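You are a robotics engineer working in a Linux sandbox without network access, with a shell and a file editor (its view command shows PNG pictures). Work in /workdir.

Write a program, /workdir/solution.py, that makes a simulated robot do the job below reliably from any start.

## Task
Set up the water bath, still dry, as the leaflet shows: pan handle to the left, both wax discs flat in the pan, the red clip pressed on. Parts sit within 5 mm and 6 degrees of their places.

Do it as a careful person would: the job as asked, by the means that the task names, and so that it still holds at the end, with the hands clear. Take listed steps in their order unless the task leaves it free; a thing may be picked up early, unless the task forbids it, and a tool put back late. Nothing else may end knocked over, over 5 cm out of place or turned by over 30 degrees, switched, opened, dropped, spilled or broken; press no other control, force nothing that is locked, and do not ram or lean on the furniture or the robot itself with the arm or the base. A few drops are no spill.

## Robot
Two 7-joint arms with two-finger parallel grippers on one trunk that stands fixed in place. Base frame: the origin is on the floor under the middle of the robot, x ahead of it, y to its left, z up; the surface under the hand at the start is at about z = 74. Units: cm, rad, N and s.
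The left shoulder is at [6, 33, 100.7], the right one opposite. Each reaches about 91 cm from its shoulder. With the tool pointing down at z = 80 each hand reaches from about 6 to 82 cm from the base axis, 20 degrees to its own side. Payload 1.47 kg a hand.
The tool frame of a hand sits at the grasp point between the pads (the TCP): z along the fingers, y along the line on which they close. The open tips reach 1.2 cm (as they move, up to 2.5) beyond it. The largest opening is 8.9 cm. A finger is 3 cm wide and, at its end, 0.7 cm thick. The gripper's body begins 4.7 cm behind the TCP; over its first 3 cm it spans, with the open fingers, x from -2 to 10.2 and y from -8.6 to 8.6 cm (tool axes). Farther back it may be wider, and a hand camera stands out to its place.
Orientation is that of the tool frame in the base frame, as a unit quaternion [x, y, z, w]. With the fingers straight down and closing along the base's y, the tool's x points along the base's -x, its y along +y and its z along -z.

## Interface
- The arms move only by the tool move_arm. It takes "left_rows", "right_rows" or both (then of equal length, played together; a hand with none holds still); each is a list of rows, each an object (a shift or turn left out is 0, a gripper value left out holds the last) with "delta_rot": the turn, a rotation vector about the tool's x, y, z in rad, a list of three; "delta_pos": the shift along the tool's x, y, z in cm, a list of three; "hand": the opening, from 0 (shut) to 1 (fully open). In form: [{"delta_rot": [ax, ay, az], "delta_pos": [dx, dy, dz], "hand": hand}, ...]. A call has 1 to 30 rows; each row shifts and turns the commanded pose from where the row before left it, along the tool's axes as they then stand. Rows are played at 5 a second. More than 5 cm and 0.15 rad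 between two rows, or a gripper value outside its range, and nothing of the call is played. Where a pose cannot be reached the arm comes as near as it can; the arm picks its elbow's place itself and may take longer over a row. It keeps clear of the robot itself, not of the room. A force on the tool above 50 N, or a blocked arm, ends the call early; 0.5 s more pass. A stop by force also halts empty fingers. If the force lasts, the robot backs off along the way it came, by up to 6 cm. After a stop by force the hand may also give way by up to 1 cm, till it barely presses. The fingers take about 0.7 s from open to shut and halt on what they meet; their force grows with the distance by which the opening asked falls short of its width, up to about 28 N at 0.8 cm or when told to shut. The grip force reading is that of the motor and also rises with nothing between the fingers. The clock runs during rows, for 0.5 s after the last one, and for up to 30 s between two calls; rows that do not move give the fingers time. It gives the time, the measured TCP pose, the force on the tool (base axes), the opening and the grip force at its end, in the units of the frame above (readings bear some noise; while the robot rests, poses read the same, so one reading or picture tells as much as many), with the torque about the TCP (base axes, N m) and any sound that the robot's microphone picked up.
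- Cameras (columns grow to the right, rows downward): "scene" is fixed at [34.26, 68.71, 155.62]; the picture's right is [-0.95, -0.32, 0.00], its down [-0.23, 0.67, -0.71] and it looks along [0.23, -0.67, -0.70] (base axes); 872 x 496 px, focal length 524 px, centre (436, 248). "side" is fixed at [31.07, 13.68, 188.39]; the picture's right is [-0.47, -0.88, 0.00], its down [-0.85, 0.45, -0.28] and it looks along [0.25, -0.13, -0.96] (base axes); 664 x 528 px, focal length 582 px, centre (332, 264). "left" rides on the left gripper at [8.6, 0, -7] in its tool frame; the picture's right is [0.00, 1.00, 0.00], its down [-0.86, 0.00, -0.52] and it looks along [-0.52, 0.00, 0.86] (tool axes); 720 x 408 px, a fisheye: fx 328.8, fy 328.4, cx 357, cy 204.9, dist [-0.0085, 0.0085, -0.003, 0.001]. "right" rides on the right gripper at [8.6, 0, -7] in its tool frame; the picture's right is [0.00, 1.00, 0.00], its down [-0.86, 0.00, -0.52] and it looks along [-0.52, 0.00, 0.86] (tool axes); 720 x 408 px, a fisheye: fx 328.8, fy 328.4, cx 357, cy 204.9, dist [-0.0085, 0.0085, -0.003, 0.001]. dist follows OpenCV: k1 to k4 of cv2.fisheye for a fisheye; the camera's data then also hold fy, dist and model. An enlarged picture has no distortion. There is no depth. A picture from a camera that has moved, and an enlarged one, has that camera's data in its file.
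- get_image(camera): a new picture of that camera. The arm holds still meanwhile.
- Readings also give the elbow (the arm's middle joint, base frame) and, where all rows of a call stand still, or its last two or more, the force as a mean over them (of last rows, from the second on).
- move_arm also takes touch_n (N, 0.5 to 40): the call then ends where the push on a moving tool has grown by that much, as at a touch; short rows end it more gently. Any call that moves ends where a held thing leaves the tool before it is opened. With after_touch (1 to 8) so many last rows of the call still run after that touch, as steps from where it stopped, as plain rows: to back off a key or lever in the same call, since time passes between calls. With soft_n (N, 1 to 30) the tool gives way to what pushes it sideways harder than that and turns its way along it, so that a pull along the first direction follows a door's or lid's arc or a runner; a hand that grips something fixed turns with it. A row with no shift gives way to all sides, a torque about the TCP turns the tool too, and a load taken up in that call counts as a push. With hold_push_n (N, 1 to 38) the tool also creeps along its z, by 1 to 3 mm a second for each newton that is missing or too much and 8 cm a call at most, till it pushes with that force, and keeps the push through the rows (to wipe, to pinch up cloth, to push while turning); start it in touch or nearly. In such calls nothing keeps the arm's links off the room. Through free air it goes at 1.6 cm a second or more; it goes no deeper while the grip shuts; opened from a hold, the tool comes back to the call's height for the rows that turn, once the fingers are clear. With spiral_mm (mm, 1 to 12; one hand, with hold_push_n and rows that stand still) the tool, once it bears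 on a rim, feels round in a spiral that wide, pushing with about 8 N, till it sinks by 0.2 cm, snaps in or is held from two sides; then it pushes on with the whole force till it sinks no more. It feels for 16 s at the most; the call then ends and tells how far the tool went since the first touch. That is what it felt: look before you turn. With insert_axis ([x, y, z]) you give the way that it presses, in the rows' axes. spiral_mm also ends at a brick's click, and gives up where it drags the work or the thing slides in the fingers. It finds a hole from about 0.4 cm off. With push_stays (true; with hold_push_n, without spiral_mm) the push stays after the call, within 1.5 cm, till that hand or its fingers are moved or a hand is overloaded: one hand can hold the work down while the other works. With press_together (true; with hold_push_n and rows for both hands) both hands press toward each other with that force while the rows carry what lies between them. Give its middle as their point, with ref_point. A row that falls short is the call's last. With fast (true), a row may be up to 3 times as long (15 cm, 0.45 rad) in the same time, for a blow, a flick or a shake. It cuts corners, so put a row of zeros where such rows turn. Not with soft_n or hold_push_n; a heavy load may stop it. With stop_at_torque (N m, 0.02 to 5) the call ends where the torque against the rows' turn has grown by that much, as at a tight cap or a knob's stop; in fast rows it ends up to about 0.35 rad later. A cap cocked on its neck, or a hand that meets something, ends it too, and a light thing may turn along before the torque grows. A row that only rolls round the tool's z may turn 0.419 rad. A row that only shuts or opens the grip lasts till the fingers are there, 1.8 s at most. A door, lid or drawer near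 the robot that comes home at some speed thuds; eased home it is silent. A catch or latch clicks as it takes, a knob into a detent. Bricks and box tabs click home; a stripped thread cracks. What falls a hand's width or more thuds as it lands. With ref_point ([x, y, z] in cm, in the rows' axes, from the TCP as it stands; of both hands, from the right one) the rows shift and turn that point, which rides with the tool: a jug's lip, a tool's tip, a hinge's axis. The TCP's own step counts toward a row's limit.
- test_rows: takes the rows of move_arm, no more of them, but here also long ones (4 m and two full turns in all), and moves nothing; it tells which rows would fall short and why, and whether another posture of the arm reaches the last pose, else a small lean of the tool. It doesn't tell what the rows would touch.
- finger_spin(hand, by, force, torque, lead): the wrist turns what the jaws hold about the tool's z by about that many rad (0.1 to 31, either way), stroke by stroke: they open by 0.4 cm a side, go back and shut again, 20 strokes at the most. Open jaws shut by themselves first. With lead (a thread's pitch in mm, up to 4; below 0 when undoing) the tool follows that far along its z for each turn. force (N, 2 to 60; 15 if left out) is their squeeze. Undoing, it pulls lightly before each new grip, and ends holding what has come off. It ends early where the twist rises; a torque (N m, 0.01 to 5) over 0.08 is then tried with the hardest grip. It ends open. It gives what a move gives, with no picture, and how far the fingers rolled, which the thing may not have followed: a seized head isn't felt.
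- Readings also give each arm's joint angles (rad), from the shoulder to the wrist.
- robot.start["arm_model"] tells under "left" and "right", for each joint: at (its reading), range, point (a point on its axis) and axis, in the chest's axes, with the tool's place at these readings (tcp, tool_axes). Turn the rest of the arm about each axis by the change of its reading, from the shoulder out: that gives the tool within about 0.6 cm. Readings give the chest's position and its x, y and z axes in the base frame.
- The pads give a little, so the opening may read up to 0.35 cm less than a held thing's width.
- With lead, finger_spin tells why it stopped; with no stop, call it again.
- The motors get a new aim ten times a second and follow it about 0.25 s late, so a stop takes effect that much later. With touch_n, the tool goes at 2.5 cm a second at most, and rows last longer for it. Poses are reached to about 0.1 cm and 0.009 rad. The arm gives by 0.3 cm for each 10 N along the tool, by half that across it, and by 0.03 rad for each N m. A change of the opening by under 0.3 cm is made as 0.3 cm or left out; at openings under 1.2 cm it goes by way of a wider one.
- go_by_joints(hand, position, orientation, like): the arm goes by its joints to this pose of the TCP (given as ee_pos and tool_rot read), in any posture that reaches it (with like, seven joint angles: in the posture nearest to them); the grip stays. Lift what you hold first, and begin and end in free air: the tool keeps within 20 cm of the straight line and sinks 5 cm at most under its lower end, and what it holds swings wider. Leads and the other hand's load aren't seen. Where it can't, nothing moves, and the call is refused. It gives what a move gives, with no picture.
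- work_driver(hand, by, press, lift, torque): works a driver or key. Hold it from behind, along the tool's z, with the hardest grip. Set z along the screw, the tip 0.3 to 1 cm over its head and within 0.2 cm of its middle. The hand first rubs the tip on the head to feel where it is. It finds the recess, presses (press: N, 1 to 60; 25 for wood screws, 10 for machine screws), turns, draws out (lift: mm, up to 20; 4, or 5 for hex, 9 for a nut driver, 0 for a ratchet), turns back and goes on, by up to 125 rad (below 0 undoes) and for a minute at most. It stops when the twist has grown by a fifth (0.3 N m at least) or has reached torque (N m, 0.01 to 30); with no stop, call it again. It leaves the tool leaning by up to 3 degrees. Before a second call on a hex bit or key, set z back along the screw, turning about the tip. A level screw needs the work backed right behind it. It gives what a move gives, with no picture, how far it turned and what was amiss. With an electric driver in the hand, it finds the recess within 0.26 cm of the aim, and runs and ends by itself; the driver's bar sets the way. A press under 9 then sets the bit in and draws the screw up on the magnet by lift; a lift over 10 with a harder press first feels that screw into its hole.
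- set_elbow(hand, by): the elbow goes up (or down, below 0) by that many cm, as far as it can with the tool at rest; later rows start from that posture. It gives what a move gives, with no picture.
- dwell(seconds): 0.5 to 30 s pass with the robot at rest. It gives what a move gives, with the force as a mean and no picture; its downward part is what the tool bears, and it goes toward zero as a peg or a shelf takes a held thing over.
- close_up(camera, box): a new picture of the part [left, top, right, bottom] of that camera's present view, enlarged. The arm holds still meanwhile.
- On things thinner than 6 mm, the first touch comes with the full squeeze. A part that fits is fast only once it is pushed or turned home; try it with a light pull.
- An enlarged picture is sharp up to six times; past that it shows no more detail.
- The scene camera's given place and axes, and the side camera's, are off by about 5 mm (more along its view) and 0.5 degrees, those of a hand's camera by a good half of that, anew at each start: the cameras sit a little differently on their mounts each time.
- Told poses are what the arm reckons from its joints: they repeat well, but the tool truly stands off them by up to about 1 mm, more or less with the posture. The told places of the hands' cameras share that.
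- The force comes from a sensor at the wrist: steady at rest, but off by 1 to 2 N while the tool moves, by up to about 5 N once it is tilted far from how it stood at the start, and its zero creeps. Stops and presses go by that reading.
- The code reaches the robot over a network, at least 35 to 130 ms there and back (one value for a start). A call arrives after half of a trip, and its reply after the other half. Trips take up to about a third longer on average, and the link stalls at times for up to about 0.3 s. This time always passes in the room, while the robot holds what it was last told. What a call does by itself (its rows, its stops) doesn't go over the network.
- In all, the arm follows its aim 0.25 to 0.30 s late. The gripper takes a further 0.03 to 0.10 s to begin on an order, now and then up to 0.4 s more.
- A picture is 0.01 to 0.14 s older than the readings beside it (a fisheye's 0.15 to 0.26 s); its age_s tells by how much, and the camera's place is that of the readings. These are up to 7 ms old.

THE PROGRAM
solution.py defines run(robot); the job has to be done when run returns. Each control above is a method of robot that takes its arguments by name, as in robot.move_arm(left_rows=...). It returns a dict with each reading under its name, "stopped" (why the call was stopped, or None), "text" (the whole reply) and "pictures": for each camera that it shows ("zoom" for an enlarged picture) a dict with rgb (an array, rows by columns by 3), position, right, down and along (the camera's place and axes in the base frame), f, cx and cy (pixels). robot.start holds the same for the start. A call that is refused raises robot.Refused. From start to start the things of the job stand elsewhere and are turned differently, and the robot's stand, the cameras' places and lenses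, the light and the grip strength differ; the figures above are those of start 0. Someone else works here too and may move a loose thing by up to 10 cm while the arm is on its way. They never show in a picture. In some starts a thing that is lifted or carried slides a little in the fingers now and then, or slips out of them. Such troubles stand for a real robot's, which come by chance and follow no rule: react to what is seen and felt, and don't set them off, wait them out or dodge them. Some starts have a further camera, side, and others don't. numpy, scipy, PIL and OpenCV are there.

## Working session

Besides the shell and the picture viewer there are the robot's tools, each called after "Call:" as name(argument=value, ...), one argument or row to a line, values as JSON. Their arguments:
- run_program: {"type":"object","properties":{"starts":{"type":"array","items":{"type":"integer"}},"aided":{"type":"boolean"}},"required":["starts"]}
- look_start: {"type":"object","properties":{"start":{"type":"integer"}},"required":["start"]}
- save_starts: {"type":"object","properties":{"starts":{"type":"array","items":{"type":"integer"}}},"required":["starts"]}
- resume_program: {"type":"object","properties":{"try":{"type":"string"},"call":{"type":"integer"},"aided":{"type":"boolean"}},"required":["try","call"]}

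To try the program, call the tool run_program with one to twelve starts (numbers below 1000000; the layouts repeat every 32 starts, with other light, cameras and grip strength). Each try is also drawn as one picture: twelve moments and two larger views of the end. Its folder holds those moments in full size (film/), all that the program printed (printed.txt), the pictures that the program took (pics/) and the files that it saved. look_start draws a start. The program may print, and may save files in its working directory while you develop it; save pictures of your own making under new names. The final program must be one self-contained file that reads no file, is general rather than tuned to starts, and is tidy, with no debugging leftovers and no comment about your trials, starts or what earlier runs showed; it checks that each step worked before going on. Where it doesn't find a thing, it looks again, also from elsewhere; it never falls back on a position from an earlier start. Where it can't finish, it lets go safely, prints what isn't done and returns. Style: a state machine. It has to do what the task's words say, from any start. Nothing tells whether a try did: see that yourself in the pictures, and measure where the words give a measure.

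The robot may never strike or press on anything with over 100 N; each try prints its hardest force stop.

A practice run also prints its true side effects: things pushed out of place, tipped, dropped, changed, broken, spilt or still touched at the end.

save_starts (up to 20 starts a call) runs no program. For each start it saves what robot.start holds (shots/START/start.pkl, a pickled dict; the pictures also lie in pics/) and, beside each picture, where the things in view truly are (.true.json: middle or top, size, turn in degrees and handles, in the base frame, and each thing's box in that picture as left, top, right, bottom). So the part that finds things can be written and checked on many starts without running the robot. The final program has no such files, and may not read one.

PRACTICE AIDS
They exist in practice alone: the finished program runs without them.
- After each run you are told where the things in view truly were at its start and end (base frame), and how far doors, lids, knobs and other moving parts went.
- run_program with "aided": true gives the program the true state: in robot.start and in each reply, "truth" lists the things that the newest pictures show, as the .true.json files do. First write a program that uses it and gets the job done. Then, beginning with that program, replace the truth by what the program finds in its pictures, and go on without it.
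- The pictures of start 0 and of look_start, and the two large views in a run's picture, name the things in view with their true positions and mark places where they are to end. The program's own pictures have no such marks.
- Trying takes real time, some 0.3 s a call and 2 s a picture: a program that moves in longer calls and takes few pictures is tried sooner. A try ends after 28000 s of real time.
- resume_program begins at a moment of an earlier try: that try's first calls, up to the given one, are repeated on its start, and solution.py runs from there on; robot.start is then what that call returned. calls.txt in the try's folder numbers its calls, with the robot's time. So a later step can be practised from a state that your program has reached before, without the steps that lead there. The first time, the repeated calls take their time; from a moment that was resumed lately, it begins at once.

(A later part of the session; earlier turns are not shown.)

```bash
cd /workdir; cat src/70_planner.py
```

```text
# ---------------------------------------------------------------------------------------------
# Planning
# ---------------------------------------------------------------------------------------------

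LEAST_ROOM, TRAVEL_ROOM, STANDOFF_ROOM = 0.15, 1.5, 2.0
TRAVEL_HEIGHT, LIFT, RUN_UP = 4.0, 4.5, 0.65
HEADROOM = Shape([Tube(0, 0.2, 1, 16)])


@dataclass
class Hold:
    """A hand on a part that lies at `place`.  Opened to `gap`, the hand comes and goes along
    the shift `standoff`."""
    arm: Arm
    grasp: Grasp
    place: np.ndarray
    gap: float
    standoff: np.ndarray
    cost: float

    @property
    def tool(self):
        return self.place @ self.grasp.tool


def reach_costs(arm, tools, rise):
    """The strain of taking each tool pose and of rising from it; infinite out of reach."""
    costs = np.full(len(tools), np.inf)
    slant = angle_between(tools[:, :3, 2], -EZ)
    index = np.flatnonzero(slant < 80 * DEG)
    if len(index):
        low, low_reached = arm.chain.solve(tools[index])
        high, high_reached = arm.chain.solve(tools[index] + pose(rise * EZ) - np.eye(4), low)
        strain = np.maximum(arm.chain.strain(low), arm.chain.strain(high)) + 0.8 * slant[index] ** 3
        costs[index] = np.where(low_reached & high_reached, strain, np.inf)
    return costs


class Site:
    """The ways for an arm to hold a part at one of some poses, of which lower ones are better.
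    With a `hover`, the part is put there from that high above; with none, it is taken away."""

    def __init__(self, arm, shape, grasps, places, things, ground, hover=None):
        self.arm, self.shape, self.grasps, self.places = arm, shape, grasps, np.array(places)
        self.things, self.ground, self.hover = things, ground, hover
        self.openings = (0.7, 1.6) if hover else (1.6, 0.8)
        self._costs, self._holds = {}, {}

    def bar(self, indices):
        self._costs.update((index, np.array([np.inf])) for index in indices)

    def least_costs(self, indices):
        """Lower bounds for the costs of some grasps."""
        fresh = [index for index in indices if index not in self._costs]
        if fresh:
            tools = self.places @ np.array([self.grasps[index].tool for index in fresh])[:, None]
            costs = reach_costs(self.arm, tools.reshape(-1, 4, 4), self.hover or LIFT)
            heights = self.places[:, 2, 3] - self.places[:, 2, 3].min()
            self._costs.update(zip(fresh, costs.reshape(len(fresh), -1) + heights))
        return np.array([self._costs[index].min() for index in indices])

    def hold(self, index):
        """The best hold with one of the grasps, or None."""
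        if index not in self._holds:
            self.least_costs([index])
            best, costs = None, self._costs[index]
            for k in np.argsort(costs):
                if costs[k] >= (best.cost - 0.3 if best else np.inf):
                    break
                hold = self._try(self.grasps[index], self.places[k], costs[k])
                if hold and (best is None or hold.cost < best.cost):
                    best = hold
            self._holds[index], self._costs[index] = best, np.array([best.cost if best else np.inf])
        return self._holds[index]

    def _try(self, grasp, place, cost):
        tool, shut = place @ grasp.tool, hand_shape(grasp.width)
        if clearance(shut, tool, self.ground, 1) < 0.1 or any(
                clearance(shut, shifted(tool, up * EZ), self.things, 1) < LEAST_ROOM
                for up in np.arange(0, self.hover or 1, 1.5)):
            return None
        sunk = 0.0 if self.hover else clearance(self.shape, place, self.things, 0)
        ways = [-tool[:3, 2], unit(EZ - tool[2, 1] * tool[:3, 1])]
        if sunk < -0.3 and tilt(place) < 15 * DEG:
            ways = [place[:3, 2]]
        elif angle_between(*ways) < 5 * DEG:
            ways.pop()
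        best = None
        for extra, way in itertools.product(self.openings, ways):
            gap = min(grasp.width + extra, FULL_GAP)
            room, length = self._way_out(hand_shape(gap), tool, way, place, sunk)
            total = cost + 3 * max(0.4 * self.openings[0] - room, 0) + 0.2 * (extra > self.openings[0])
            if room >= LEAST_ROOM and (best is None or total < best.cost) \
                    and self.arm.chain.solve([shifted(tool, length * way)])[1][0]:
                best = Hold(self.arm, grasp, place, gap, length * way, total)
            if best and room >= 0.4 * extra:
                break
        return best

    def _way_out(self, hand, tool, way, place, sunk):
        """The least room of the open hand along a way, and how far it must go to be clear.  A part
        that is taken along may be as much `sunk` into its stand as it is at first."""
        things, least = self.things + [(self.shape, place)], np.inf
        for length in (0, 1, 2, 3, 4.5, 6, 7.5, 9, 10.5, 12, 14, 16, 18):
            room = clearance(hand, shifted(tool, length * way), things, STANDOFF_ROOM)
            least, clear = min(least, room), room >= STANDOFF_ROOM
            if length and not self.hover and least >= LEAST_ROOM:
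                carried = clearance(self.shape, shifted(place, length * way), self.things, TRAVEL_ROOM)
                if carried < sunk - 0.2:
                    break
                clear = clear and carried >= TRAVEL_ROOM and length * way[2] > TRAVEL_HEIGHT + 0.2
            if clear or least < LEAST_ROOM:
                return least, length
        return 0.0, 0.0


def best_move(sources, targets, limit=np.inf):
    """The cheapest pair of holds, with one arm and one grasp, from some sites to others."""
    options = []
    for source, target in zip(sources, targets):
        indices = np.arange(len(source.grasps))
        bounds = source.least_costs(indices) + [grasp.cost for grasp in source.grasps]
        indices = indices[np.isfinite(bounds)]
        options += [(bound, index, source, target)
                    for index, bound in zip(indices, bounds[indices] + target.least_costs(indices))]
    best = None
    for bound, index, source, target in sorted(options, key=lambda option: option[0]):
        if bound >= limit:
            break
        pick = source.hold(index)
        put = pick and target.hold(index)
        if put and pick.grasp.cost + pick.cost + put.cost < limit:
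            best = Move(pick, put)
            limit = best.cost - 0.2
    return best


@dataclass
class Move:
    pick: Hold
    put: Hold

    @property
    def cost(self):
        return self.pick.grasp.cost + self.pick.cost + self.put.cost


class Planner:
    """Chooses how a part gets to its seat: at once, or by way of a free spot on the board."""

    def __init__(self, scene, arms, part, grasps=None):
        self.scene, self.arms, self.part, self.grasps = scene, arms, part, grasps or part.grasps
        self.now, self.then = scene.things(part), scene.things_at_turn(part)
        self.sources = self.sites([part.pose], self.now)
        self.seats = self.seat_sites(part.alike(scene.seat(part)))

    def seat_sites(self, seats):
        sites = self.sites([shifted(T, fall * EZ) for T in seats for fall in self.part.falls],
                           self.then, self.part.hover)
        for site in sites:
            site.bar([index for index, grasp in enumerate(self.grasps) if not grasp.seats])
        return sites

    def sites(self, places, things, hover=None):
        return [Site(arm, self.part.shape, self.grasps, places, things, self.scene.ground(), hover)
                for arm in self.arms]

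    def direct(self, limit=np.inf):
        """The move to the seat, once it is the part's turn."""
        return best_move(self.sites([self.part.pose], self.then), self.seats, limit)

    def hold_in_place(self):
        """A hold on the part that leaves it where it is, or None."""
        sites = self.sites([self.part.pose], self.now, 1.0)
        move = best_move(sites, sites)
        return move and move.pick

    def free_spots(self, stance):
        """Groups of poses on the board in which the part would lie clear of all else, best first."""
        shape, warmer = self.part.shape, self.scene.warmer.pose
        spots = []
        for x, y in itertools.product(range(-32, 33, 4), range(-13, 12, 4)):
            places, rooms = [], []
            for yaw in yaws(8):
                R = turn(yaw * EZ) @ stance
                T = pose((x, y, 0) - R @ shape.centre * [1, 1, 0] - (shape.outline @ R[2]).min() * EZ, R)
                if np.all(BOARD.solids[0].distance(apply(T, shape.outline) * [1, 1, 0] - EZ) < 0):
                    places.append(warmer @ T)
                    rooms.append(clearance(shape, places[-1], self.now + self.then, 7))
            places = [T for T, room in zip(places, rooms) if room > 1.5]
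            if places:
                way = separation(places[0], self.part.pose)[0]
                spots.append((0.05 * way + 0.06 * abs(x) - np.sum(rooms) / 8, places))
        return [places for _, places in sorted(spots, key=lambda spot: spot[0])]

    def by_spot(self, limit, stance=None, targets=None):
        """A move to a spot from which the seat, or other targets, can be reached, for less than
        `limit` in all."""
        stance = self.part.looks.stances[0] if stance is None else stance
        best = None
        for tried, places in enumerate(self.free_spots(stance)[:20]):
            for place in places:
                first = best_move(self.sources, self.sites(self.part.alike(place), self.now, LIFT), limit)
                second = first and best_move(self.sites([place], self.then), targets or self.seats, limit - first.cost)
                if second:
                    best, limit = first, first.cost + second.cost
            if best and tried >= 1:
                break
        return best

    def detour(self):
        """A move to a spot from which the part can go on, with the part as nearly righted as can be."""
        stances = [self.part.looks.stances[0]]
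        if angle_between(self.part.pose[2, :3], stances[0][2]) > 20 * DEG:
            stances += [*self.part.halfway, self.part.pose[:3, :3]]
        better = []
        for stance in stances:
            move = self.by_spot(np.inf, stance, better and self.sites(better, self.now, LIFT))
            if move:
                return move
            better += [T for places in self.free_spots(stance)[:4] for T in places]
        return None

    def slides(self, way):
        """The shifts along a level way over which the part can slide without meeting a thing or falling."""
        part, under = self.part, self.now + self.scene.ground()
        least = min(clearance(part.shape, shifted(part.pose, 0.5 * EZ), self.now, 1), 0.3) - 0.1

        def free(shift):
            below = [part.foot + shift - 0.5 * EZ]
            return (clearance(part.shape, shifted(part.pose, shift + 0.5 * EZ), self.now, 1) >= least
                    and any(shape.gap_to(apply(inverse(T), below), 1) <= 0.3 for shape, T in under))

        return list(itertools.takewhile(free, np.outer(np.arange(0.7, 13, 0.7), way)))

    def tips_behind(self, way):
        """Grasps that put the shut fingertips a run-up behind the part, for a push along `way`."""
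        part, tips = self.part, []
        for point, tip in itertools.product((part.foot, part.top - 1.2 * EZ), LOOSE_TOUCHES):
            behind = part.shape.radius + 5
            while behind > 0:
                room = clearance(hand_shape(0), shifted(tip.tool, point - behind * way), [(part.shape, part.pose)], 3)
                if room < 0:
                    tool = shifted(tip.tool, point - (behind + RUN_UP) * way)
                    tips.append(Grasp(inverse(part.pose) @ tool, 0, tip.cost + point[2] - part.foot[2]))
                    break
                behind -= room + 0.05
        return tips

    def tips_on_top(self, _way):
        """Grasps that put the shut fingertips just over the part."""
        part = self.part
        return [Grasp(inverse(part.pose) @ shifted(tip.tool, part.top), 0, tip.cost) for tip in LOOSE_TOUCHES]

    def shove(self, tips):
        """A push that gives the part more room, or None."""
        part = self.part

        def worth(shift):
            return clearance(HEADROOM, pose(part.top + shift), self.now, 9) - 0.15 * np.linalg.norm(shift)

        bests = [max(shifts, key=worth) for shifts in map(self.slides, ring_points(12)) if shifts]
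        for shift in sorted(bests, key=worth, reverse=True):
            if worth(shift) < worth(np.zeros(3)) + 0.2:
                break
            if move := self.push(tips, shift, self.now):
                return move
        return None

    def push(self, tips, shift, things):
        """The fingertips at the part, before and after they slide it by a shift among some things; or None."""
        planner, place = Planner(self.scene, self.arms, self.part, tips(unit(shift))), self.part.pose
        move = best_move(planner.sites([place], self.now, 1.0), planner.sites([shifted(place, shift)], things, 1.0))
        if move and all(clearance(hand_shape(0), shifted(move.pick.tool, share * shift), things, 1) > LEAST_ROOM
                        for share in np.linspace(0, 1, 8)):
            return move
        return None


class NoWay(Trouble):
    """A hand cannot be taken to where it is wanted."""


def route(arm, target, bodies, scene, things):
    """Tool poses that lead to a target.  The straight way is raised and drawn towards the shoulder,
    as far as reach and the things in the way ask; if that won't do, the tool is also leant.
    `bodies` are the (shape, pose) pairs that ride with the tool."""
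    first, last = arm.chain.solve([arm.aim, target])[0]
    first[6] = arm.joints[6] + wrap(first[6] - arm.joints[6])
    count = int(max(separation(arm.aim, target)[0] / 3, np.abs(last - first).max() / 0.13)) + 2
    line = arm.chain.forward(np.linspace(first, last, count))[0]
    line[:, :3, 3] = np.linspace(arm.aim[:3, 3], target[:3, 3], count)
    line[0], line[-1] = arm.aim, target
    inward = unit((arm.chain.points[0] - line[count // 2, :3, 3]) * [1, 1, 0])
    grid = np.tile(line[:, None, None], (1, 16, 5, 1, 1))
    grid[..., :3, 3] += 1.5 * np.arange(16)[:, None, None] * EZ + 2.5 * np.arange(5)[:, None] * inward
    seeds = np.tile(np.linspace(first, last, count)[:, None, None], (1, 16, 5, 1))
    reached = np.zeros(grid.shape[:3], bool)
    reached[[0, -1], 0, 0] = True
    for _ in range(6):
        reached[~reached] = arm.chain.solve(grid[~reached], seeds[~reached])[1]
        path = shortest_path(grid, reached, bodies, things, scene.board_level + TRAVEL_HEIGHT)
        if path or reached.all():
            break
        grid[~reached, :3, :3] = turn(5 * DEG * np.cross(EZ, inward)) @ grid[~reached, :3, :3]
    if not path:
        raise NoWay(f"the {arm.side} hand finds no free way")
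    return path


def shortest_path(grid, reached, bodies, things, floor):
    """The poses from the first to the last of a grid's lowest line, or None.  Where there is
    little room, or under the `floor`, the path only goes straight up or down."""
    start, goal = (0, 0, 0), (len(grid) - 1, 0, 0)

    @lru_cache(maxsize=None)
    def room(node):
        return min(clearance(shape, grid[node] @ T, things, TRAVEL_ROOM) for shape, T in bodies)

    def roomy(node):
        lowest = min(apply(grid[node] @ T, shape.outline)[:, 2].min() for shape, T in bodies)
        return lowest > floor and room(node) >= TRAVEL_ROOM

    def length(a, b):
        return np.linalg.norm(np.subtract(a, b) * [3, 1.5, 3.5])

    queue, done = [(0.0, 0.0, [start])], set()
    while queue:
        _, cost, path = heapq.heappop(queue)
        node = path[-1]
        sideways = len(path) > 1 and node[::2] != path[-2][::2]
        if node in done or (sideways and not roomy(node)) \
                or room(node) < min(LEAST_ROOM, room(start) - 0.1, room(goal) - 0.1):
            continue
        if node == goal:
            return [grid[step] for step in path[1:]]
        done.add(node)
        steps = itertools.product((0, 1), (-1, 0, 1), (-1, 0, 1)) if roomy(node) else ((0, -1, 0), (0, 1, 0))
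        for step in steps:
            ahead = tuple(int(k) for k in np.add(node, step))
            if min(ahead) >= 0 and np.all(np.less(ahead, reached.shape)) and reached[ahead] and ahead not in done:
                further = cost + length(node, ahead)
                heapq.heappush(queue, (further + 1.2 * length(ahead, goal), further, path + [ahead]))
    return None


def vantages(arm, shape, T, things, ground, attitudes, room):
    """Two tool poses, with some `room` about the hand, from which its camera sees much of a
    thing from different sides; or none.  `attitudes` are the outward yaws and the leans to try."""
    centre, tools, costs = apply(T, shape.centre), [], []
    for further, yaw, lean in itertools.product((0, 6, 14), *attitudes):
        R = tool_down(yaw * arm.outward * DEG, lean * DEG)
        eye = centre - (15 + 1.3 * shape.radius + further) * R @ CAMERA_MOUNT[:3, 2]
        tools.append(camera_over(eye, R))
        costs.append(0.06 * further)
    tools = np.array(tools)
    costs += reach_costs(arm, tools, 1.5)
    eyes, joints = (tools @ CAMERA_MOUNT)[:, :3, 3], arm.chain.solve(tools)[0]
    for k in np.flatnonzero(np.isfinite(costs)):
        if clearance(hand_shape(FULL_GAP), tools[k], things + ground + [(shape, T)], room) < room:
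            costs[k] = np.inf
        else:
            edges = apply(T, shape.edges[facing_edges(shape, apply(inverse(T), eyes[k])), :3])
            costs[k] += 5 * np.mean(~in_sight(edges, eyes[k], things + [(fingers_shape(FULL_GAP), tools[k])]))
    apart = angle_between(eyes[:, None] - centre, eyes[None] - centre)
    pairs = ((costs + 0.15 * np.linalg.norm(joints - arm.joints, axis=1))[:, None] + costs[None]
             + 0.15 * np.linalg.norm(joints[:, None] - joints[None], axis=2)
             + 6 * np.maximum(40 * DEG - apart, 0))
    return [tools[k] for k in np.unravel_index(pairs.argmin(), pairs.shape) if np.isfinite(pairs.min())]
```

```bash
cd /workdir; cat src/80_skills.py
```

```text
# ---------------------------------------------------------------------------------------------
# Skills
# ---------------------------------------------------------------------------------------------

WORKSPACE = np.array([(36, -62, 72), (100, 62, 88)])
FIRST_STATIONS = [((61, 40, 115), 0, 22), ((61, 13, 115), 0, 22)]
LAST_STATIONS = [((54, 48, 116), -50, 15), ((64, 24, 112), -80, 25), ((57, 9, 114), -20, 30)]
TOP_VIEWS = range(0, 360, 30), (0, 18, 36, 54)
SIDE_VIEWS = range(30, 151, 15), (-36, -24, -12, 0)
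POOR_SCORE, GOOD_SCORE, FINE_SCORE, SURE_SCORE = 0.35, 0.45, 0.6, 0.7
TOUCH, FIRM_TOUCH, MOST_PUSH = 2.5, 7.0, 45.0


class Lost(Trouble):
    """A thing is not where it was believed to be."""


class Worker:
    """Moves the arms about the scene, looks at it, and keeps what is known of it up to date."""

    def __init__(self, robot):
        self.arms = [Arm(robot, side) for side in ("left", "right")]
        self.scene = Scene()
        self.arm = None
        self.held = None
        self.grip = None
        self.unloaded = 0.0

    def arms_for(self, T):
        """The arms, the better one to work at a pose with first; the one at work is favoured."""
        return sorted(self.arms, key=lambda arm: np.linalg.norm(arm.chain.points[0] - T[:3, 3]) - 8 * (arm is self.arm))

    def travel(self, arm, target, gap=None):
        """Take a hand through free air to a pose, with the other hand out of the way."""
        if self.arm not in (None, arm) or (arm.swivel > 1.2 and not self.held):
            self.park()
        self.arm = arm
        load = [(self.held.shape, inverse(self.grip.tool))] if self.held else []
        self.steer(arm, target, self.scene.things(self.held), gap, load)

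    def steer(self, arm, target, things, gap, load=()):
        bodies = [(hand_shape(arm.gap if gap is None else min(arm.gap, gap)), np.eye(4)), *load]
        arm.follow(route(arm, target, bodies, self.scene, things), gap=gap)
        if target is arm.parking and arm.swivel > 0.4:
            arm.go_by_joints(target)
        elif 0.4 < arm.swivel < 1.3 and arm.joints[1] > 0.3:
            arm.raise_elbow()

    def park(self):
        if self.arm:
            self.steer(self.arm, self.arm.parking, self.scene.things(), FULL_GAP)
        self.arm = None

    # Looking

    def stations(self, thorough):
        """Rounds of (arm, tool pose) to look from: over the workspace, over the bath, and from elsewhere."""
        def spread(stations):
            return [(arm, pose((x, y * arm.outward, z), tool_down(yaw * arm.outward * DEG, lean * DEG)))
                    for arm in sorted(self.arms, key=lambda arm: arm is not self.arm)
                    for (x, y, z), yaw, lean in stations]

        yield spread(FIRST_STATIONS), not thorough
        if self.scene.warmer.pose is not None:
            arm = self.arms_for(self.scene.warmer.pose)[0]
            tools = [camera_over(self.scene.warmer.pose[:3, 3] + shift, tool_down(-30 * DEG * arm.outward, lean * DEG))
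                     for shift, lean in (((1, 0, 42), 30), ((-9, 5 * arm.outward, 39), 45))]
            yield [(arm, tool) for tool in tools], True
        yield spread(LAST_STATIONS), True

    def survey(self, thorough):
        """Look over the workspace and find all that is not in its place yet."""
        views = []
        for stations, enough in self.stations(thorough):
            for arm, tool in stations:
                self.travel(arm, tool, FULL_GAP)
                if not arm.calibrated:
                    arm.calibrate()
                    arm.set_gap(FULL_GAP)
                views.append(arm.look())
            if self.find_fixtures(views) and enough and self.find_parts(views):
                return

    def find_fixtures(self, views):
        scene = self.scene
        if scene.warmer.pose is None or scene.warmer.misses:
            fit = search(WARMER_LOOKS, views, [(Evidence(views, *WORKSPACE), np.arange(77, 83.1, 0.8))], [])
            if fit is None:
                return False
            scene.warmer.pose = levelled(fit.pose, WARMER.centre)
        else:
            self.follow_board(views)
        if scene.leaflet is None:
            behind = apply(scene.warmer.pose, BOARD.outline)[:, 0].max() + 1.5
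            evidence = Evidence(views, (behind, *WORKSPACE[0, 1:]), WORKSPACE[1])
            fit = search(LEAFLET_LOOKS, views, [(evidence, [scene.table_level])], [], SLIDING)
            scene.leaflet = (LEAFLET, fit.pose) if fit else (LEAFLET_ROOM, scene.warmer.pose @ LEAFLET_ROOM_PLACE)
        return True

    def follow_board(self, views):
        """If the board has been shifted, take all that stands on it to have gone along."""
        warmer = self.scene.warmer
        fit = warmer.fit([warmer.pose], views, self.scene.things(warmer), SLIDING)
        if fit.score > GOOD_SCORE and separation(fit.pose, warmer.pose)[0] > 0.35:
            change = fit.pose @ inverse(warmer.pose)
            for part in [warmer] + self.scene.parts:
                if part.pose is not None:
                    part.pose = change @ part.pose

    def area_around(self, views, centre, half_width, top):
        """Evidence about a point, and all the heights up to `top` at which a thing may lie."""
        low = centre * [1, 1, 0] + (-half_width, -half_width, WORKSPACE[0, 2])
        high = centre * [1, 1, 0] + (half_width, half_width, top)
        return Evidence(views, low, high), np.arange(self.scene.table_level, top, 0.65)

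    def find_parts(self, views):
        """Search the board and the table, and at any height the bath and where a part last was."""
        scene = self.scene
        loose = {part: part.pose for part in scene.parts if not part.placed}
        for part in loose:
            part.pose = None
        top = max(apply(T, shape.outline)[:, 2].max() for shape, T in scene.things() if shape.radius < 15)
        areas = [(Evidence(views, *WORKSPACE), (scene.board_level, scene.table_level)),
                 self.area_around(views, scene.warmer.pose[:3, 3], 14, top + 1)]
        for part, last in loose.items():
            others = scene.things()
            hints = [scene.warmer.pose @ stand for stand in part.stands if not part.picks]
            hints += [scene.seat(part)] * scene.in_turn(part) * (part.picks > 0) + [last] * (last is not None)
            nearby = [] if last is None else [self.area_around(views, last[:3, 3], 14, scene.board_level + 6)]
            fit = search(part.looks, views, areas + nearby, others, hints=hints, misses=part.misses)
            if fit:
                part.pose = part.settled(fit, views, others).pose
                if abs(part.pose[2, 3] - scene.board_level) < 0.3:
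                    part.pose[2, 3] = scene.board_level
        lower, upper = scene.discs
        if not lower.placed and upper.pose is not None and (
                lower.pose is None or separation(upper.pose, scene.seat(lower))[0] < 2):
            lower.pose, upper.pose = upper.pose, lower.pose
        return all(part.pose is not None for part in loose)

    def inspect(self, part):
        """Measure a part's pose from close by.  If it fits poorly, see whether it lies otherwise."""
        scene, others = self.scene, self.scene.things(part)
        views = self.close_views(part)
        fit = part.settled(part.fit([part.pose], views, others), views, others)
        if fit.score < SURE_SCORE and part.base is not None:
            centre = apply(part.pose, part.shape.centre)
            area = self.area_around(views, centre, 2 * part.shape.radius + 2, centre[2] + 1)
            found = search(part.looks, views, [area], others, sure=1.0)
            starts = [fit.pose @ pose(R=turn(spin * EZ)) for spin in both(7 * DEG)]
            for start in starts + ([found.pose] if found else []):
                other = part.settled(part.fit([start], views, others), views, others)
                if other.score > fit.score + 0.06:
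                    fit = other
        singles = [part.fit([fit.pose], [view], others, UNTURNED) for view in views]
        if fit.score < GOOD_SCORE or any(score < POOR_SCORE and one.score < FINE_SCORE
                                         for score, one in zip(fit.scores, singles)):
            part.misses.append(part.pose)
            raise Lost(f"the {part.name} is not where it was")
        part.pose = fit.pose
        if len(views) == 2 and all(one.score > FINE_SCORE and one.count > 100 for one in singles):
            self.arm.reconcile(views, [apply(one.pose, part.shape.centre) for one in singles])
        lower, upper = scene.discs
        if part is upper and lower.placed:
            starts = [lower.pose] + [shifted(lower.pose, shift) for shift in 0.5 * ring_points(6)]
            fit = lower.fit(starts, views, scene.things(lower), SHIFTING)
            if fit.score > SURE_SCORE and fit.count > 20:
                lower.pose = fit.pose

    def close_views(self, part):
        """Close-ups of a part from two sides, by the first arm that gets there."""
        scene = self.scene
        for arm in self.arms_for(part.pose):
            views = []
            with suppress(NoWay):
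                for tool in vantages(arm, part.shape, part.pose, scene.things(part), scene.ground(), TOP_VIEWS, 3):
                    self.travel(arm, tool, FULL_GAP)
                    views.append(arm.look(part.outline(1.2)))
            if views:
                return views
        raise Trouble(f"no hand can look at the {part.name} from close by")

    def glance(self, part):
        """Follow a part at rest in one more view, if enough of it shows.  Returns how far it lay off."""
        view, others = self.arm.look(part.outline(1.2)), self.scene.things(part)
        if len(visible_edges(part.shape, part.pose, view, others)) < 85:
            return 0.0
        fit = part.fit([part.pose], [view], others, SHIFTING if part.placed else SLIDING)
        if fit.score < FINE_SCORE:
            freer = part.fit([part.pose], [view], others, UNTURNED)
            if freer.score > FINE_SCORE and abs(freer.pose[2, 3] - part.pose[2, 3]) < 0.6:
                fit = freer
        if fit.score < GOOD_SCORE:
            raise Lost(f"the {part.name} is not where it was")
        moved, part.pose = np.linalg.norm((fit.pose - part.pose)[:2, 3]), fit.pose
        return moved

    def measure_grip(self):
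        """See how the held part sits in the fingers."""
        arm, part, in_tool = self.arm, self.held, inverse(self.grip.tool)
        part.pose = arm.tool @ in_tool
        view = arm.look(part.outline(1.15))
        tool = arm.seen_tool
        axes = np.kron(np.eye(2), tool[:3, :3])
        starts = [tool @ pose(slide * EZ, turn(swing * DEG * EY)) @ in_tool
                  for slide, swing in [(0, swing) for swing in either_way(6, 14, 25)] + [(0.4, 0)]]
        fit = part.fit(starts, [view], self.scene.things(part), axes @ IN_FINGERS @ axes.T)
        if fit.score < GOOD_SCORE:
            raise Trouble(f"the {part.name} is not seen in the fingers")
        part.pose, self.grip = fit.pose, Grasp(inverse(fit.pose) @ tool, self.grip.width)

    def watch(self):
        """With the other hand's camera, see from the side how the held part stands over its base.
        Only what shows across the lines of sight is trusted."""
        holder, part, scene = self.arm, self.held, self.scene
        watcher = next(arm for arm in self.arms if arm is not holder)
        part.pose = holder.tool @ inverse(self.grip.tool)
        hand, views = [(hand_shape(holder.gap), holder.tool)], []
        points = np.vstack([part.outline(1.4), scene.seat(part)[:3, 3] + 2.5 * ring_points(8) - 3 * EZ])
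        tools = vantages(watcher, part.shape, part.pose, scene.things(part) + hand, scene.ground(), SIDE_VIEWS, 5)
        try:
            with suppress(NoWay):
                for tool in tools:
                    self.steer(watcher, tool, scene.things() + hand, FULL_GAP)
                    views.append(watcher.look(points))
        finally:
            if tools:
                self.steer(watcher, watcher.parking, scene.things() + hand, FULL_GAP)
        fits = {thing: thing.fit([thing.pose], views, scene.things(thing) + hand, hold)
                for thing, hold in ((part, FREE), (part.base, LEVEL))}
        if min(fit.score for fit in fits.values()) < GOOD_SCORE:
            return
        sights = unit([view.eye - scene.seat(part)[:3, 3] for view in views])
        across = len(views) * np.eye(3) - sights.T @ sights
        for thing, fit in fits.items():
            shift = fit.pose[:3, 3] - thing.pose[:3, 3]
            thing.pose = shifted(fit.pose, -np.linalg.solve(np.eye(3) + 20 * across, shift))
        self.grip = Grasp(inverse(part.pose) @ holder.tool, self.grip.width)

    # Handling

    def feel_towards(self, target, way, slow=0.8):
        """Move to a pose, slowly over the last stretch along `way`.  Returns whether a touch ended it."""
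        stopped = None
        if (target[:3, 3] - self.arm.aim[:3, 3]) @ unit(way) > slow:
            stopped = self.arm.move([shifted(target, -slow * unit(way))], step=0.4, touch_n=TOUCH)
        return bool(stopped or self.arm.move([target], step=0.12, touch_n=TOUCH))

    def approach(self, part, hold, gap):
        """Bring a hand to its standoff.  Returns whether the part still lies as planned."""
        self.travel(hold.arm, shifted(hold.tool, hold.standoff), gap)
        return self.glance(part) < 0.5

    def grasp(self, part, hold):
        """From the standoff, close the fingers on a part."""
        arm, tool = hold.arm, part.pose @ hold.grasp.tool
        self.arm.follow([shifted(tool, hold.standoff)])
        if self.feel_towards(tool, -hold.standoff) and separation(arm.tool, tool)[0] > 0.3:
            arm.move([shifted(tool, hold.standoff)])
            raise Lost(f"the fingers met something on their way to the {part.name}")
        if not arm.squeeze(hold.grasp.width) or abs(arm.gap - hold.grasp.width) > 0.45:
            arm.set_gap(hold.gap)
            arm.move([shifted(tool, hold.standoff)])
            raise Lost(f"the fingers missed the {part.name}")
        self.held, self.grip = part, hold.grasp

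    def lift(self, shift):
        start = self.arm.aim
        self.arm.follow([shifted(start, up * EZ) for up in (0.2, 0.6)] + [shifted(start, shift)], step=1.2)

    def lower(self, hold, beyond):
        """Lower the held part till it touches, or is so far `beyond` the place of a hold.  Where
        it catches on the way, try next where the way in is then most likely to be; where it has
        begun to go in, push more firmly."""
        arm, part, axes = self.arm, self.held, hold.place[:3, :2]
        doubt, steps = np.array(part.doubt), np.linspace(-3, 3, 61)
        grid = np.stack(np.meshgrid(steps, steps, indexing="ij"), axis=-1)
        offsets, belief = grid * doubt, np.exp(-0.5 * np.sum(grid ** 2, axis=-1))
        reach = np.hypot(0.7 * np.array(part.play), 0.025) / (doubt * (steps[1] - steps[0]))
        rim = -np.inf
        for _ in range(int(5 * np.prod(doubt / part.play)) + 1):
            chance = ndimage.gaussian_filter(belief, reach, mode="constant")
            goal = shifted(hold.tool, axes @ offsets[np.unravel_index(chance.argmax(), chance.shape)])
            over, under = shifted(goal, (arm.aim[2, 3] - goal[2, 3]) * EZ), shifted(goal, -beyond * EZ)
            stopped = arm.move([over, under], step=0.13, touch_n=TOUCH)
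            rim = max(rim, arm.tool[2, 3])
            if stopped and goal[2, 3] + part.guided < arm.tool[2, 3] < rim - 0.12:
                stopped = arm.move([under], step=0.13, touch_n=FIRM_TOUCH)
            miss = arm.tool[:3, 3] - hold.tool[:3, 3]
            if stopped and not arm.squeeze(self.grip.width):
                raise Trouble(f"the {part.name} slipped out")
            if not stopped or miss[2] < part.guided:
                return
            belief *= 1 - 0.85 * np.exp(-0.5 * np.sum(((offsets - miss @ axes) / part.play) ** 2, axis=-1))
            arm.move([shifted(arm.aim, (rim + 0.35 - arm.aim[2, 3]) * EZ)])
        self.lift(1.5 * EZ)
        raise Trouble(f"the {part.name} catches on its way down")

    def release(self, hold):
        """Open the fingers and draw them back."""
        arm, part = self.arm, self.held
        part.pose, self.held = arm.tool @ inverse(self.grip.tool), None
        arm.set_gap(hold.gap)
        self.arm.follow([shifted(arm.aim, hold.standoff)], step=1.0)

    def touch(self, hold):
        """Set the shut fingertips on a part.  Returns whether they met it."""
        self.travel(hold.arm, shifted(hold.tool, hold.standoff), 0)
        self.arm.follow([hold.tool], step=0.5)
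        self.unloaded = self.arm.push
        return self.feel_towards(shifted(hold.tool, -1.5 * EZ), -EZ, 1.8)

    def leave(self, hold):
        """Draw the shut fingertips back from a touch."""
        self.arm.move([shifted(self.arm.aim, 0.8 * EZ)], step=0.4)
        self.arm.rest()
        self.arm.follow([shifted(hold.tool, hold.standoff)], step=1.0)

    def slide(self, hold, shift, push):
        """Set the shut fingertips on a part and draw it along.  Returns whether they met it."""
        met = self.touch(hold)
        if met:
            path = [self.arm.aim] * 4 + [shifted(self.arm.aim, shift)]
            self.arm.move(path, step=0.4, hold_push_n=push + max(self.unloaded, 0))
        return met

    def shove(self, move):
        """Set the shut fingertips down beside a part and push it along.  Returns by what shift."""
        hold, arm = move.pick, move.pick.arm
        shift = (move.put.place - hold.place)[:3, 3]
        self.travel(arm, shifted(hold.tool, hold.standoff), 0)
        if not self.feel_towards(hold.tool, -hold.standoff):
            arm.move([shifted(move.put.tool, RUN_UP * unit(shift))], step=0.3, touch_n=FIRM_TOUCH)
        arm.move([shifted(arm.aim, -RUN_UP * unit(shift))])
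        done = unit(shift) * max((arm.tool - hold.tool)[:3, 3] @ unit(shift), 0)
        arm.follow([shifted(arm.aim, move.put.standoff if np.any(done) else hold.standoff)], step=1.0)
        return done

    def push_home(self):
        """From a touch, bear down harder and harder till something snaps.  The arm's give to the
        sides is made up for, as it would tip the work.  Returns whether it snapped."""
        arm = self.arm
        touch, first_aim, arm.heard = arm.tool, arm.aim, ""
        while "snap" not in arm.heard and arm.push - self.unloaded < MOST_PUSH and touch[2, 3] - arm.tool[2, 3] < 1.5:
            step = 0.8 * np.concatenate([touch[:3, 3] - arm.tool[:3, 3], rotvec(touch[:3, :3] @ arm.tool[:3, :3].T)])
            step[2] = -0.25
            if arm.move([nudged(arm.aim, step, arm.aim[:3, 3])]):
                break
        arm.move([first_aim], step=0.4)
        return "snap" in arm.heard

    def withdraw(self, things):
        """Rise from whatever the hand has come to, as far as there is room between some things.
        An empty hand may also draw back along its fingers."""
        arm = self.arm
        hand, arm.aim = hand_shape(arm.gap), arm.tool
        ways = [EZ] if self.held else [EZ, -arm.aim[:3, 2]]
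        least, path = min(LEAST_ROOM, clearance(hand, arm.aim, things, 1) - 0.1), [arm.aim]
        while len(path) <= 10 and path[-1][2, 3] < self.scene.board_level + 24:
            steps = [shifted(path[-1], way) for way in ways]
            rooms = np.where(arm.chain.solve(steps)[1], [clearance(hand, T, things, 1) for T in steps], -np.inf)
            if rooms.max() < least:
                break
            path.append(steps[rooms.argmax()])
        arm.move(path, step=1.1)

    def set_down(self, place=None):
        """Put the held part on the board, at best at a given place."""
        planner = Planner(self.scene, [self.arm], self.held, [self.grip])
        stances = (self.held.looks.stances[0], (self.arm.tool @ inverse(self.grip.tool))[:3, :3])
        spots = (self.held.alike(T) for stance in stances for places in planner.free_spots(stance) for T in places)
        for places in itertools.chain([] if place is None else [[place]], spots):
            raised = [shifted(T, up * EZ) for T in places for up in (0, 0.3, 0.7, 1.5, 3)]
            hold = planner.sites(raised, planner.now, LIFT)[0].hold(0)
            if hold:
                with suppress(NoWay):
                    self.travel(self.arm, shifted(hold.tool, LIFT * EZ))
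                    self.feel_towards(shifted(hold.tool, -3.5 * EZ), -EZ, 4.5)
                    self.release(hold)
                    return
        self.let_go()

    def free_hand(self):
        """Get the hand that was at work empty and clear."""
        arm, part = self.arm, self.held
        if arm is None:
            return
        if part:
            part.pose = arm.tool @ inverse(self.grip.tool)
            if not arm.squeeze(self.grip.width):
                self.held = None
                self.scene.let_fall(part)
            elif part.placed:
                self.feel_towards(shifted(arm.aim, -1.5 * EZ), -EZ, 1.5)
                arm.set_gap(self.grip.width + 0.7)
                self.held = part = None
        self.withdraw(self.scene.things(part))
        if self.held:
            self.set_down()

    def let_go(self):
        """Lower what the hand holds till it touches, and open."""
        arm = self.arm
        self.feel_towards(shifted(arm.aim, (self.scene.table_level - arm.aim[2, 3]) * EZ), -EZ)
        arm.set_gap(self.grip.width + 1.0)
        self.held.pose, self.held = arm.tool @ inverse(self.grip.tool), None
        self.withdraw(self.scene.things())
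```

```bash
cd /workdir; cat src/90_job.py
```

```text
# ---------------------------------------------------------------------------------------------
# The job
# ---------------------------------------------------------------------------------------------

WANTED, ENOUGH, ALLOWED = (0.3, 2.8 * DEG), (0.42, 4.5 * DEG), (0.5, 6 * DEG)
AWKWARD, NEAR, LEAST_NUDGE = 3.5, 0.9, 0.15
MOST_PICKS, MOST_ADJUSTMENTS, MOST_TROUBLES = 14, 8, 24


class State(Enum):
    START = auto()
    SURVEY = auto()
    CHOOSE = auto()
    CHECK = auto()
    PLAN = auto()
    CLEAR = auto()
    SHOVE = auto()
    PICK = auto()
    SET_DOWN = auto()
    CARRY = auto()
    ALIGN = auto()
    PLACE = auto()
    PRESS = auto()
    ADJUST = auto()
    CENTRE = auto()
    NUDGE = auto()
    REVIEW = auto()
    RECOVER = auto()
    FINISH = auto()
    END = auto()


class Job:
    """The state machine.  Each state is a method that returns the next state."""

    def __init__(self, robot):
        self.robot, self.worker = robot, Worker(robot)
        self.scene = self.worker.scene
        self.part = self.move = self.put = None
        self.measured = self.to_seat = self.snapped = self.reviewed = False
        self.foreseen = set()
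        self.troubles = 0

    def run(self, state=State.START):
        while state is not State.END:
            try:
                state = getattr(self, state.name.lower())()
            except (Trouble, self.robot.Refused) as trouble:
                print(f"{state.name.lower()}: {trouble}")
                if state in (State.PICK, State.CARRY, State.ALIGN, State.PLACE):
                    self.move.pick.grasp.cost += 0.7
                self.troubles += 1
                state = State.RECOVER if self.troubles < MOST_TROUBLES else State.FINISH

    def planner(self, part, grasps=None):
        return Planner(self.scene, self.worker.arms, part, grasps)

    def start(self):
        for arm in self.worker.arms:
            arm.go_by_joints(arm.parking)
        return State.SURVEY

    def survey(self):
        """Find everything that is loose, and measure the warmer, on which all else is centred."""
        warmer = self.scene.warmer
        self.worker.survey(thorough=self.troubles > 0)
        if warmer.pose is None:
            raise Trouble("the warmer is not in sight")
        if not self.measured:
            self.worker.inspect(warmer)
            self.measured, warmer.misses = True, []
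        return State.REVIEW

    def choose(self):
        """Put right what sits a little off.  Else take the leaflet's next part, unless a later
        one has to be moved out of a spot that will be too tight by its turn."""
        scene = self.scene
        lower, upper = scene.discs
        for self.part in scene.in_sight():
            if self.part.follows or self.part is lower or self.part.adjustments >= MOST_ADJUSTMENTS:
                continue
            if self.part is scene.collar and any(np.linalg.norm(scene.way_to_seat(part, 1)) > ENOUGH[0]
                                                 for part in (scene.pot, scene.collar)):
                return State.CENTRE
            built_on = any(part.placed for part in scene.after(self.part))
            limits = ENOUGH if built_on or self.part.adjustments > 2 else WANTED
            if not all(scene.within(part, *limits) for part in (scene.discs if self.part is upper else [self.part])):
                return State.NUDGE if self.part is upper else State.ADJUST
        waiting = [part for part in scene.parts if not part.placed]
        if not waiting:
            return State.FINISH if self.reviewed else State.REVIEW
        self.part = waiting[0]
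        if self.part.pose is None:
            raise Lost(f"the {self.part.name} is not in sight")
        for later in waiting[1:]:
            if later.pose is not None and later not in self.foreseen and later.shape.radius < 5:
                self.foreseen.add(later)
                if self.planner(later).direct(AWKWARD) is None:
                    self.part = later
                    break
        return State.CHECK

    def check(self):
        """See from close by whether the part is in its seat."""
        scene, part = self.scene, self.part
        if part is scene.clip and scene.in_turn(part) and not part.picks:
            self.worker.inspect(part.base)
        self.worker.inspect(part)
        part.placed = scene.in_turn(part) and scene.seated(part)
        if part.placed and part is scene.clip and not self.snapped:
            part.placed = False
            return State.PRESS
        return State.CHOOSE if part.placed else State.PLAN

    def plan(self):
        scene, part = self.scene, self.part
        if part.picks >= MOST_PICKS:
            return State.FINISH
        planner = self.planner(part)
        direct, detour = planner.direct(), None
        if direct is None:
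            detour = planner.detour()
        elif direct.cost > AWKWARD and not part.picks:
            detour = planner.by_spot(direct.cost - 0.5)
        self.move, self.to_seat = detour or direct, detour is None
        if detour is None and not scene.in_turn(part):
            return State.CHOOSE
        return State.PICK if self.move else State.CLEAR

    def clear(self):
        """Set aside a loose neighbour of a part that cannot be grasped."""
        for other in self.scene.neighbours(self.part):
            self.worker.inspect(other)
            move = self.planner(other).detour()
            if move and other.picks < MOST_PICKS / 2:
                self.part, self.move, self.to_seat = other, move, False
                return State.PICK
        return State.SHOVE

    def shove(self):
        """Push a part out of a spot that is too tight for any grasp, or else drag it by its top."""
        worker, part, planner = self.worker, self.part, self.planner(self.part)
        part.picks += 1
        if move := planner.shove(planner.tips_behind):
            part.pose = shifted(part.pose, worker.shove(move))
        elif move := planner.shove(planner.tips_on_top):
            worker.slide(move.pick, (move.put.place - part.pose)[:3, 3], 3.0)
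            worker.leave(move.put)
            part.pose = move.put.place
        else:
            raise Trouble(f"the {part.name} cannot be grasped where it lies")
        return State.CHECK

    def pick(self):
        worker, part, hold = self.worker, self.part, self.move.pick
        if not worker.approach(part, hold, hold.gap):
            return State.CHECK
        part.picks, part.adjustments, part.misses, self.reviewed = part.picks + 1, 0, [], False
        worker.grasp(part, hold)
        worker.lift(hold.standoff)
        worker.measure_grip()
        self.put = self.move.put
        return State.CARRY if self.to_seat else State.SET_DOWN

    def set_down(self):
        self.worker.set_down(self.put.place)
        if separation(self.part.pose, self.put.place)[0] > 2.0:
            self.move.pick.grasp.cost += 1.0
        return State.CHOOSE

    def plan_put(self):
        """The hold that seats the part as it now sits in the fingers, at best turned as planned."""
        worker, part = self.worker, self.part
        seat = part.nearest_alike(self.scene.seat(part), self.put.place)
        if part.placed:
            return replace(self.put, grasp=worker.grip, place=seat)
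        planner = Planner(self.scene, [worker.arm], part, [worker.grip])
        for site in planner.seat_sites([seat]) + planner.seats:
            if site.hold(0):
                return site.hold(0)
        raise Trouble(f"the {part.name} sits badly in the fingers")

    def hover(self):
        """Take the part over its seat.  Returns by what distance and angle it had to be moved."""
        worker = self.worker
        self.put = self.plan_put()
        above = shifted(self.put.tool, self.part.hover * EZ)
        distance, angle = separation(worker.arm.aim, above)
        if distance < 1.2 and angle < 8 * DEG:
            worker.arm.follow([above], step=0.5, turn_step=0.05)
        else:
            worker.travel(worker.arm, above)
        return distance, angle

    def carry(self):
        """Bring the part over its seat, till the camera sees it there."""
        worker, part = self.worker, self.part
        self.hover()
        for _ in range(4):
            worker.measure_grip()
            worker.glance(part.base)
            distance, angle = self.hover()
            if distance < 0.3 and angle < 2 * DEG:
                return State.ALIGN if part.follows else State.PLACE
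        raise Trouble(f"the {part.name} does not stay put in the fingers")

    def align(self):
        """Line a close-fitting part up with its base, as the other hand's camera sees them."""
        for _ in range(4):
            self.worker.watch()
            distance, angle = self.hover()
            if distance < 0.5 and angle < 3 * DEG:
                return State.PLACE
        raise Trouble(f"the {self.part.name} does not stay put in the fingers")

    def place(self):
        """Lower the part onto its seat, and let go."""
        worker, part = self.worker, self.part
        if not (part.follows or part.falls[0]):
            worker.lower(self.put, -NEAR)
            worker.measure_grip()
            self.put = self.plan_put()
        seat = self.scene.seat(part)
        worker.lower(self.put, 0 if self.put.place[2, 3] > seat[2, 3] + 0.1 else 0.5)
        worker.release(self.put)
        part.pose = shifted(part.pose, (seat[2, 3] - part.pose[2, 3]) * EZ)
        if not part.placed:
            return State.CHECK
        for rider in self.scene.parts:
            if rider.rests_on(part):
                rider.pose = part.pose @ inverse(self.move.pick.place) @ rider.pose
        return State.REVIEW

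    def press(self):
        """Press the clip home with the shut fingertips."""
        worker, clip = self.worker, self.part
        clip.pose = pose(clip.pose[:3, 3], clip.base.pose[:3, :3])
        hold = self.planner(clip, CLIP_TOUCHES).hold_in_place()
        if hold is None:
            raise Trouble("the clip cannot be reached to press it")
        self.snapped, self.reviewed = worker.touch(hold) and worker.push_home(), False
        worker.leave(hold)
        if not self.snapped:
            hold.grasp.cost += 1.0
            raise Trouble("the clip did not snap on")
        worker.travel(hold.arm, hold.arm.aim, FULL_GAP)
        clip.placed = True
        return State.REVIEW

    def adjust(self):
        """Lift a seated part a little, with all that it carries, to place it better."""
        worker, part = self.worker, self.part
        hold = self.planner(part).hold_in_place()
        part.adjustments += 1 if hold else MOST_ADJUSTMENTS
        if hold is None:
            return State.CHOOSE
        self.move, self.put, self.reviewed = Move(hold, hold), hold, False
        hold.grasp.cost += 0.3
        if not worker.approach(part, hold, hold.gap):
            return State.REVIEW
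        worker.grasp(part, hold)
        worker.lift(NEAR * part.pose[:3, 2])
        self.put = self.plan_put()
        return State.PLACE

    def centre(self):
        """Push the collar to the middle of the warmer, or aslant towards it where the handle is in
        the way.  The pot comes along, a little behind it."""
        worker, scene, collar, planner = self.worker, self.scene, self.part, self.planner(self.part)
        way = scene.way_to_seat(collar, 1) + COLLAR_PLAY * unit(scene.way_to_seat(scene.pot, 1))
        collar.adjustments += 1
        for slant in either_way(25 * DEG, 45 * DEG):
            shift = np.cos(slant) * turn(slant * EZ) @ way
            move = planner.push(planner.tips_behind, shift, [(shape, shifted(T, shift)) for shape, T in planner.now])
            if move:
                collar.pose = shifted(collar.pose, worker.shove(move))
                scene.follow_collar()
                return State.REVIEW
        collar.adjustments = MOST_ADJUSTMENTS
        return State.CHOOSE

    def nudge(self):
        """Slide the wax discs with the shut fingertips: under a light push the upper one slides
        on the lower one, and under a firm push both go together.  Where the fingers cannot get
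        at them, the pan is moved instead."""
        worker, (lower, upper) = self.worker, self.scene.discs
        hold = self.planner(upper, DISC_TOUCHES).hold_in_place()
        low, high = self.scene.way_to_seat(lower), self.scene.way_to_seat(upper)
        alone = np.linalg.norm(high - low) > WANTED[0] and upper.adjustments % 2 == 0
        shift, push, discs = (high - low, 1.0, [upper]) if alone else ((high + low) / 2, 5.0, [lower, upper])
        upper.adjustments += 1 if hold else MOST_ADJUSTMENTS
        if hold is None and not self.scene.within(upper.base, LEAST_NUDGE, WANTED[1]):
            self.part = upper.base
            return State.ADJUST
        if hold is None or np.linalg.norm(shift) < LEAST_NUDGE:
            return State.CHOOSE
        self.reviewed = False
        if worker.slide(hold, 1.15 * shift, push):
            for disc in discs:
                disc.pose = shifted(disc.pose, shift)
        worker.leave(hold)
        return State.CHECK

    def review(self):
        """Look over what has been built."""
        scene, in_sight = self.scene, self.scene.in_sight()
        for part in scene.parts:
            if part.placed and part.follows:
                part.pose = scene.seat(part)
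            if part in in_sight:
                part.placed = False
                self.worker.inspect(part)
                if part is scene.collar:
                    scene.follow_collar()
                part.placed = scene.seated(part)
        self.reviewed = True
        return State.CHOOSE

    def recover(self):
        self.worker.free_hand()
        self.foreseen.clear()
        return State.SURVEY

    def finish(self):
        """Leave both hands empty and clear, and tell what is not done."""
        worker, scene = self.worker, self.scene
        with suppress(Trouble, self.robot.Refused):
            worker.free_hand()
        with suppress(Trouble, self.robot.Refused):
            if worker.held:
                worker.let_go()
            worker.park()
        faults = [f"the {part.name} is not {'within its tolerance' if part.placed else 'in place'}"
                  for part in scene.parts if not (part.placed and scene.within(part, *ALLOWED))]
        print("Not done: " + "; ".join(faults) if faults else "The water bath is set up.")
        return State.END


def run(robot):
    Job(robot).run()
```

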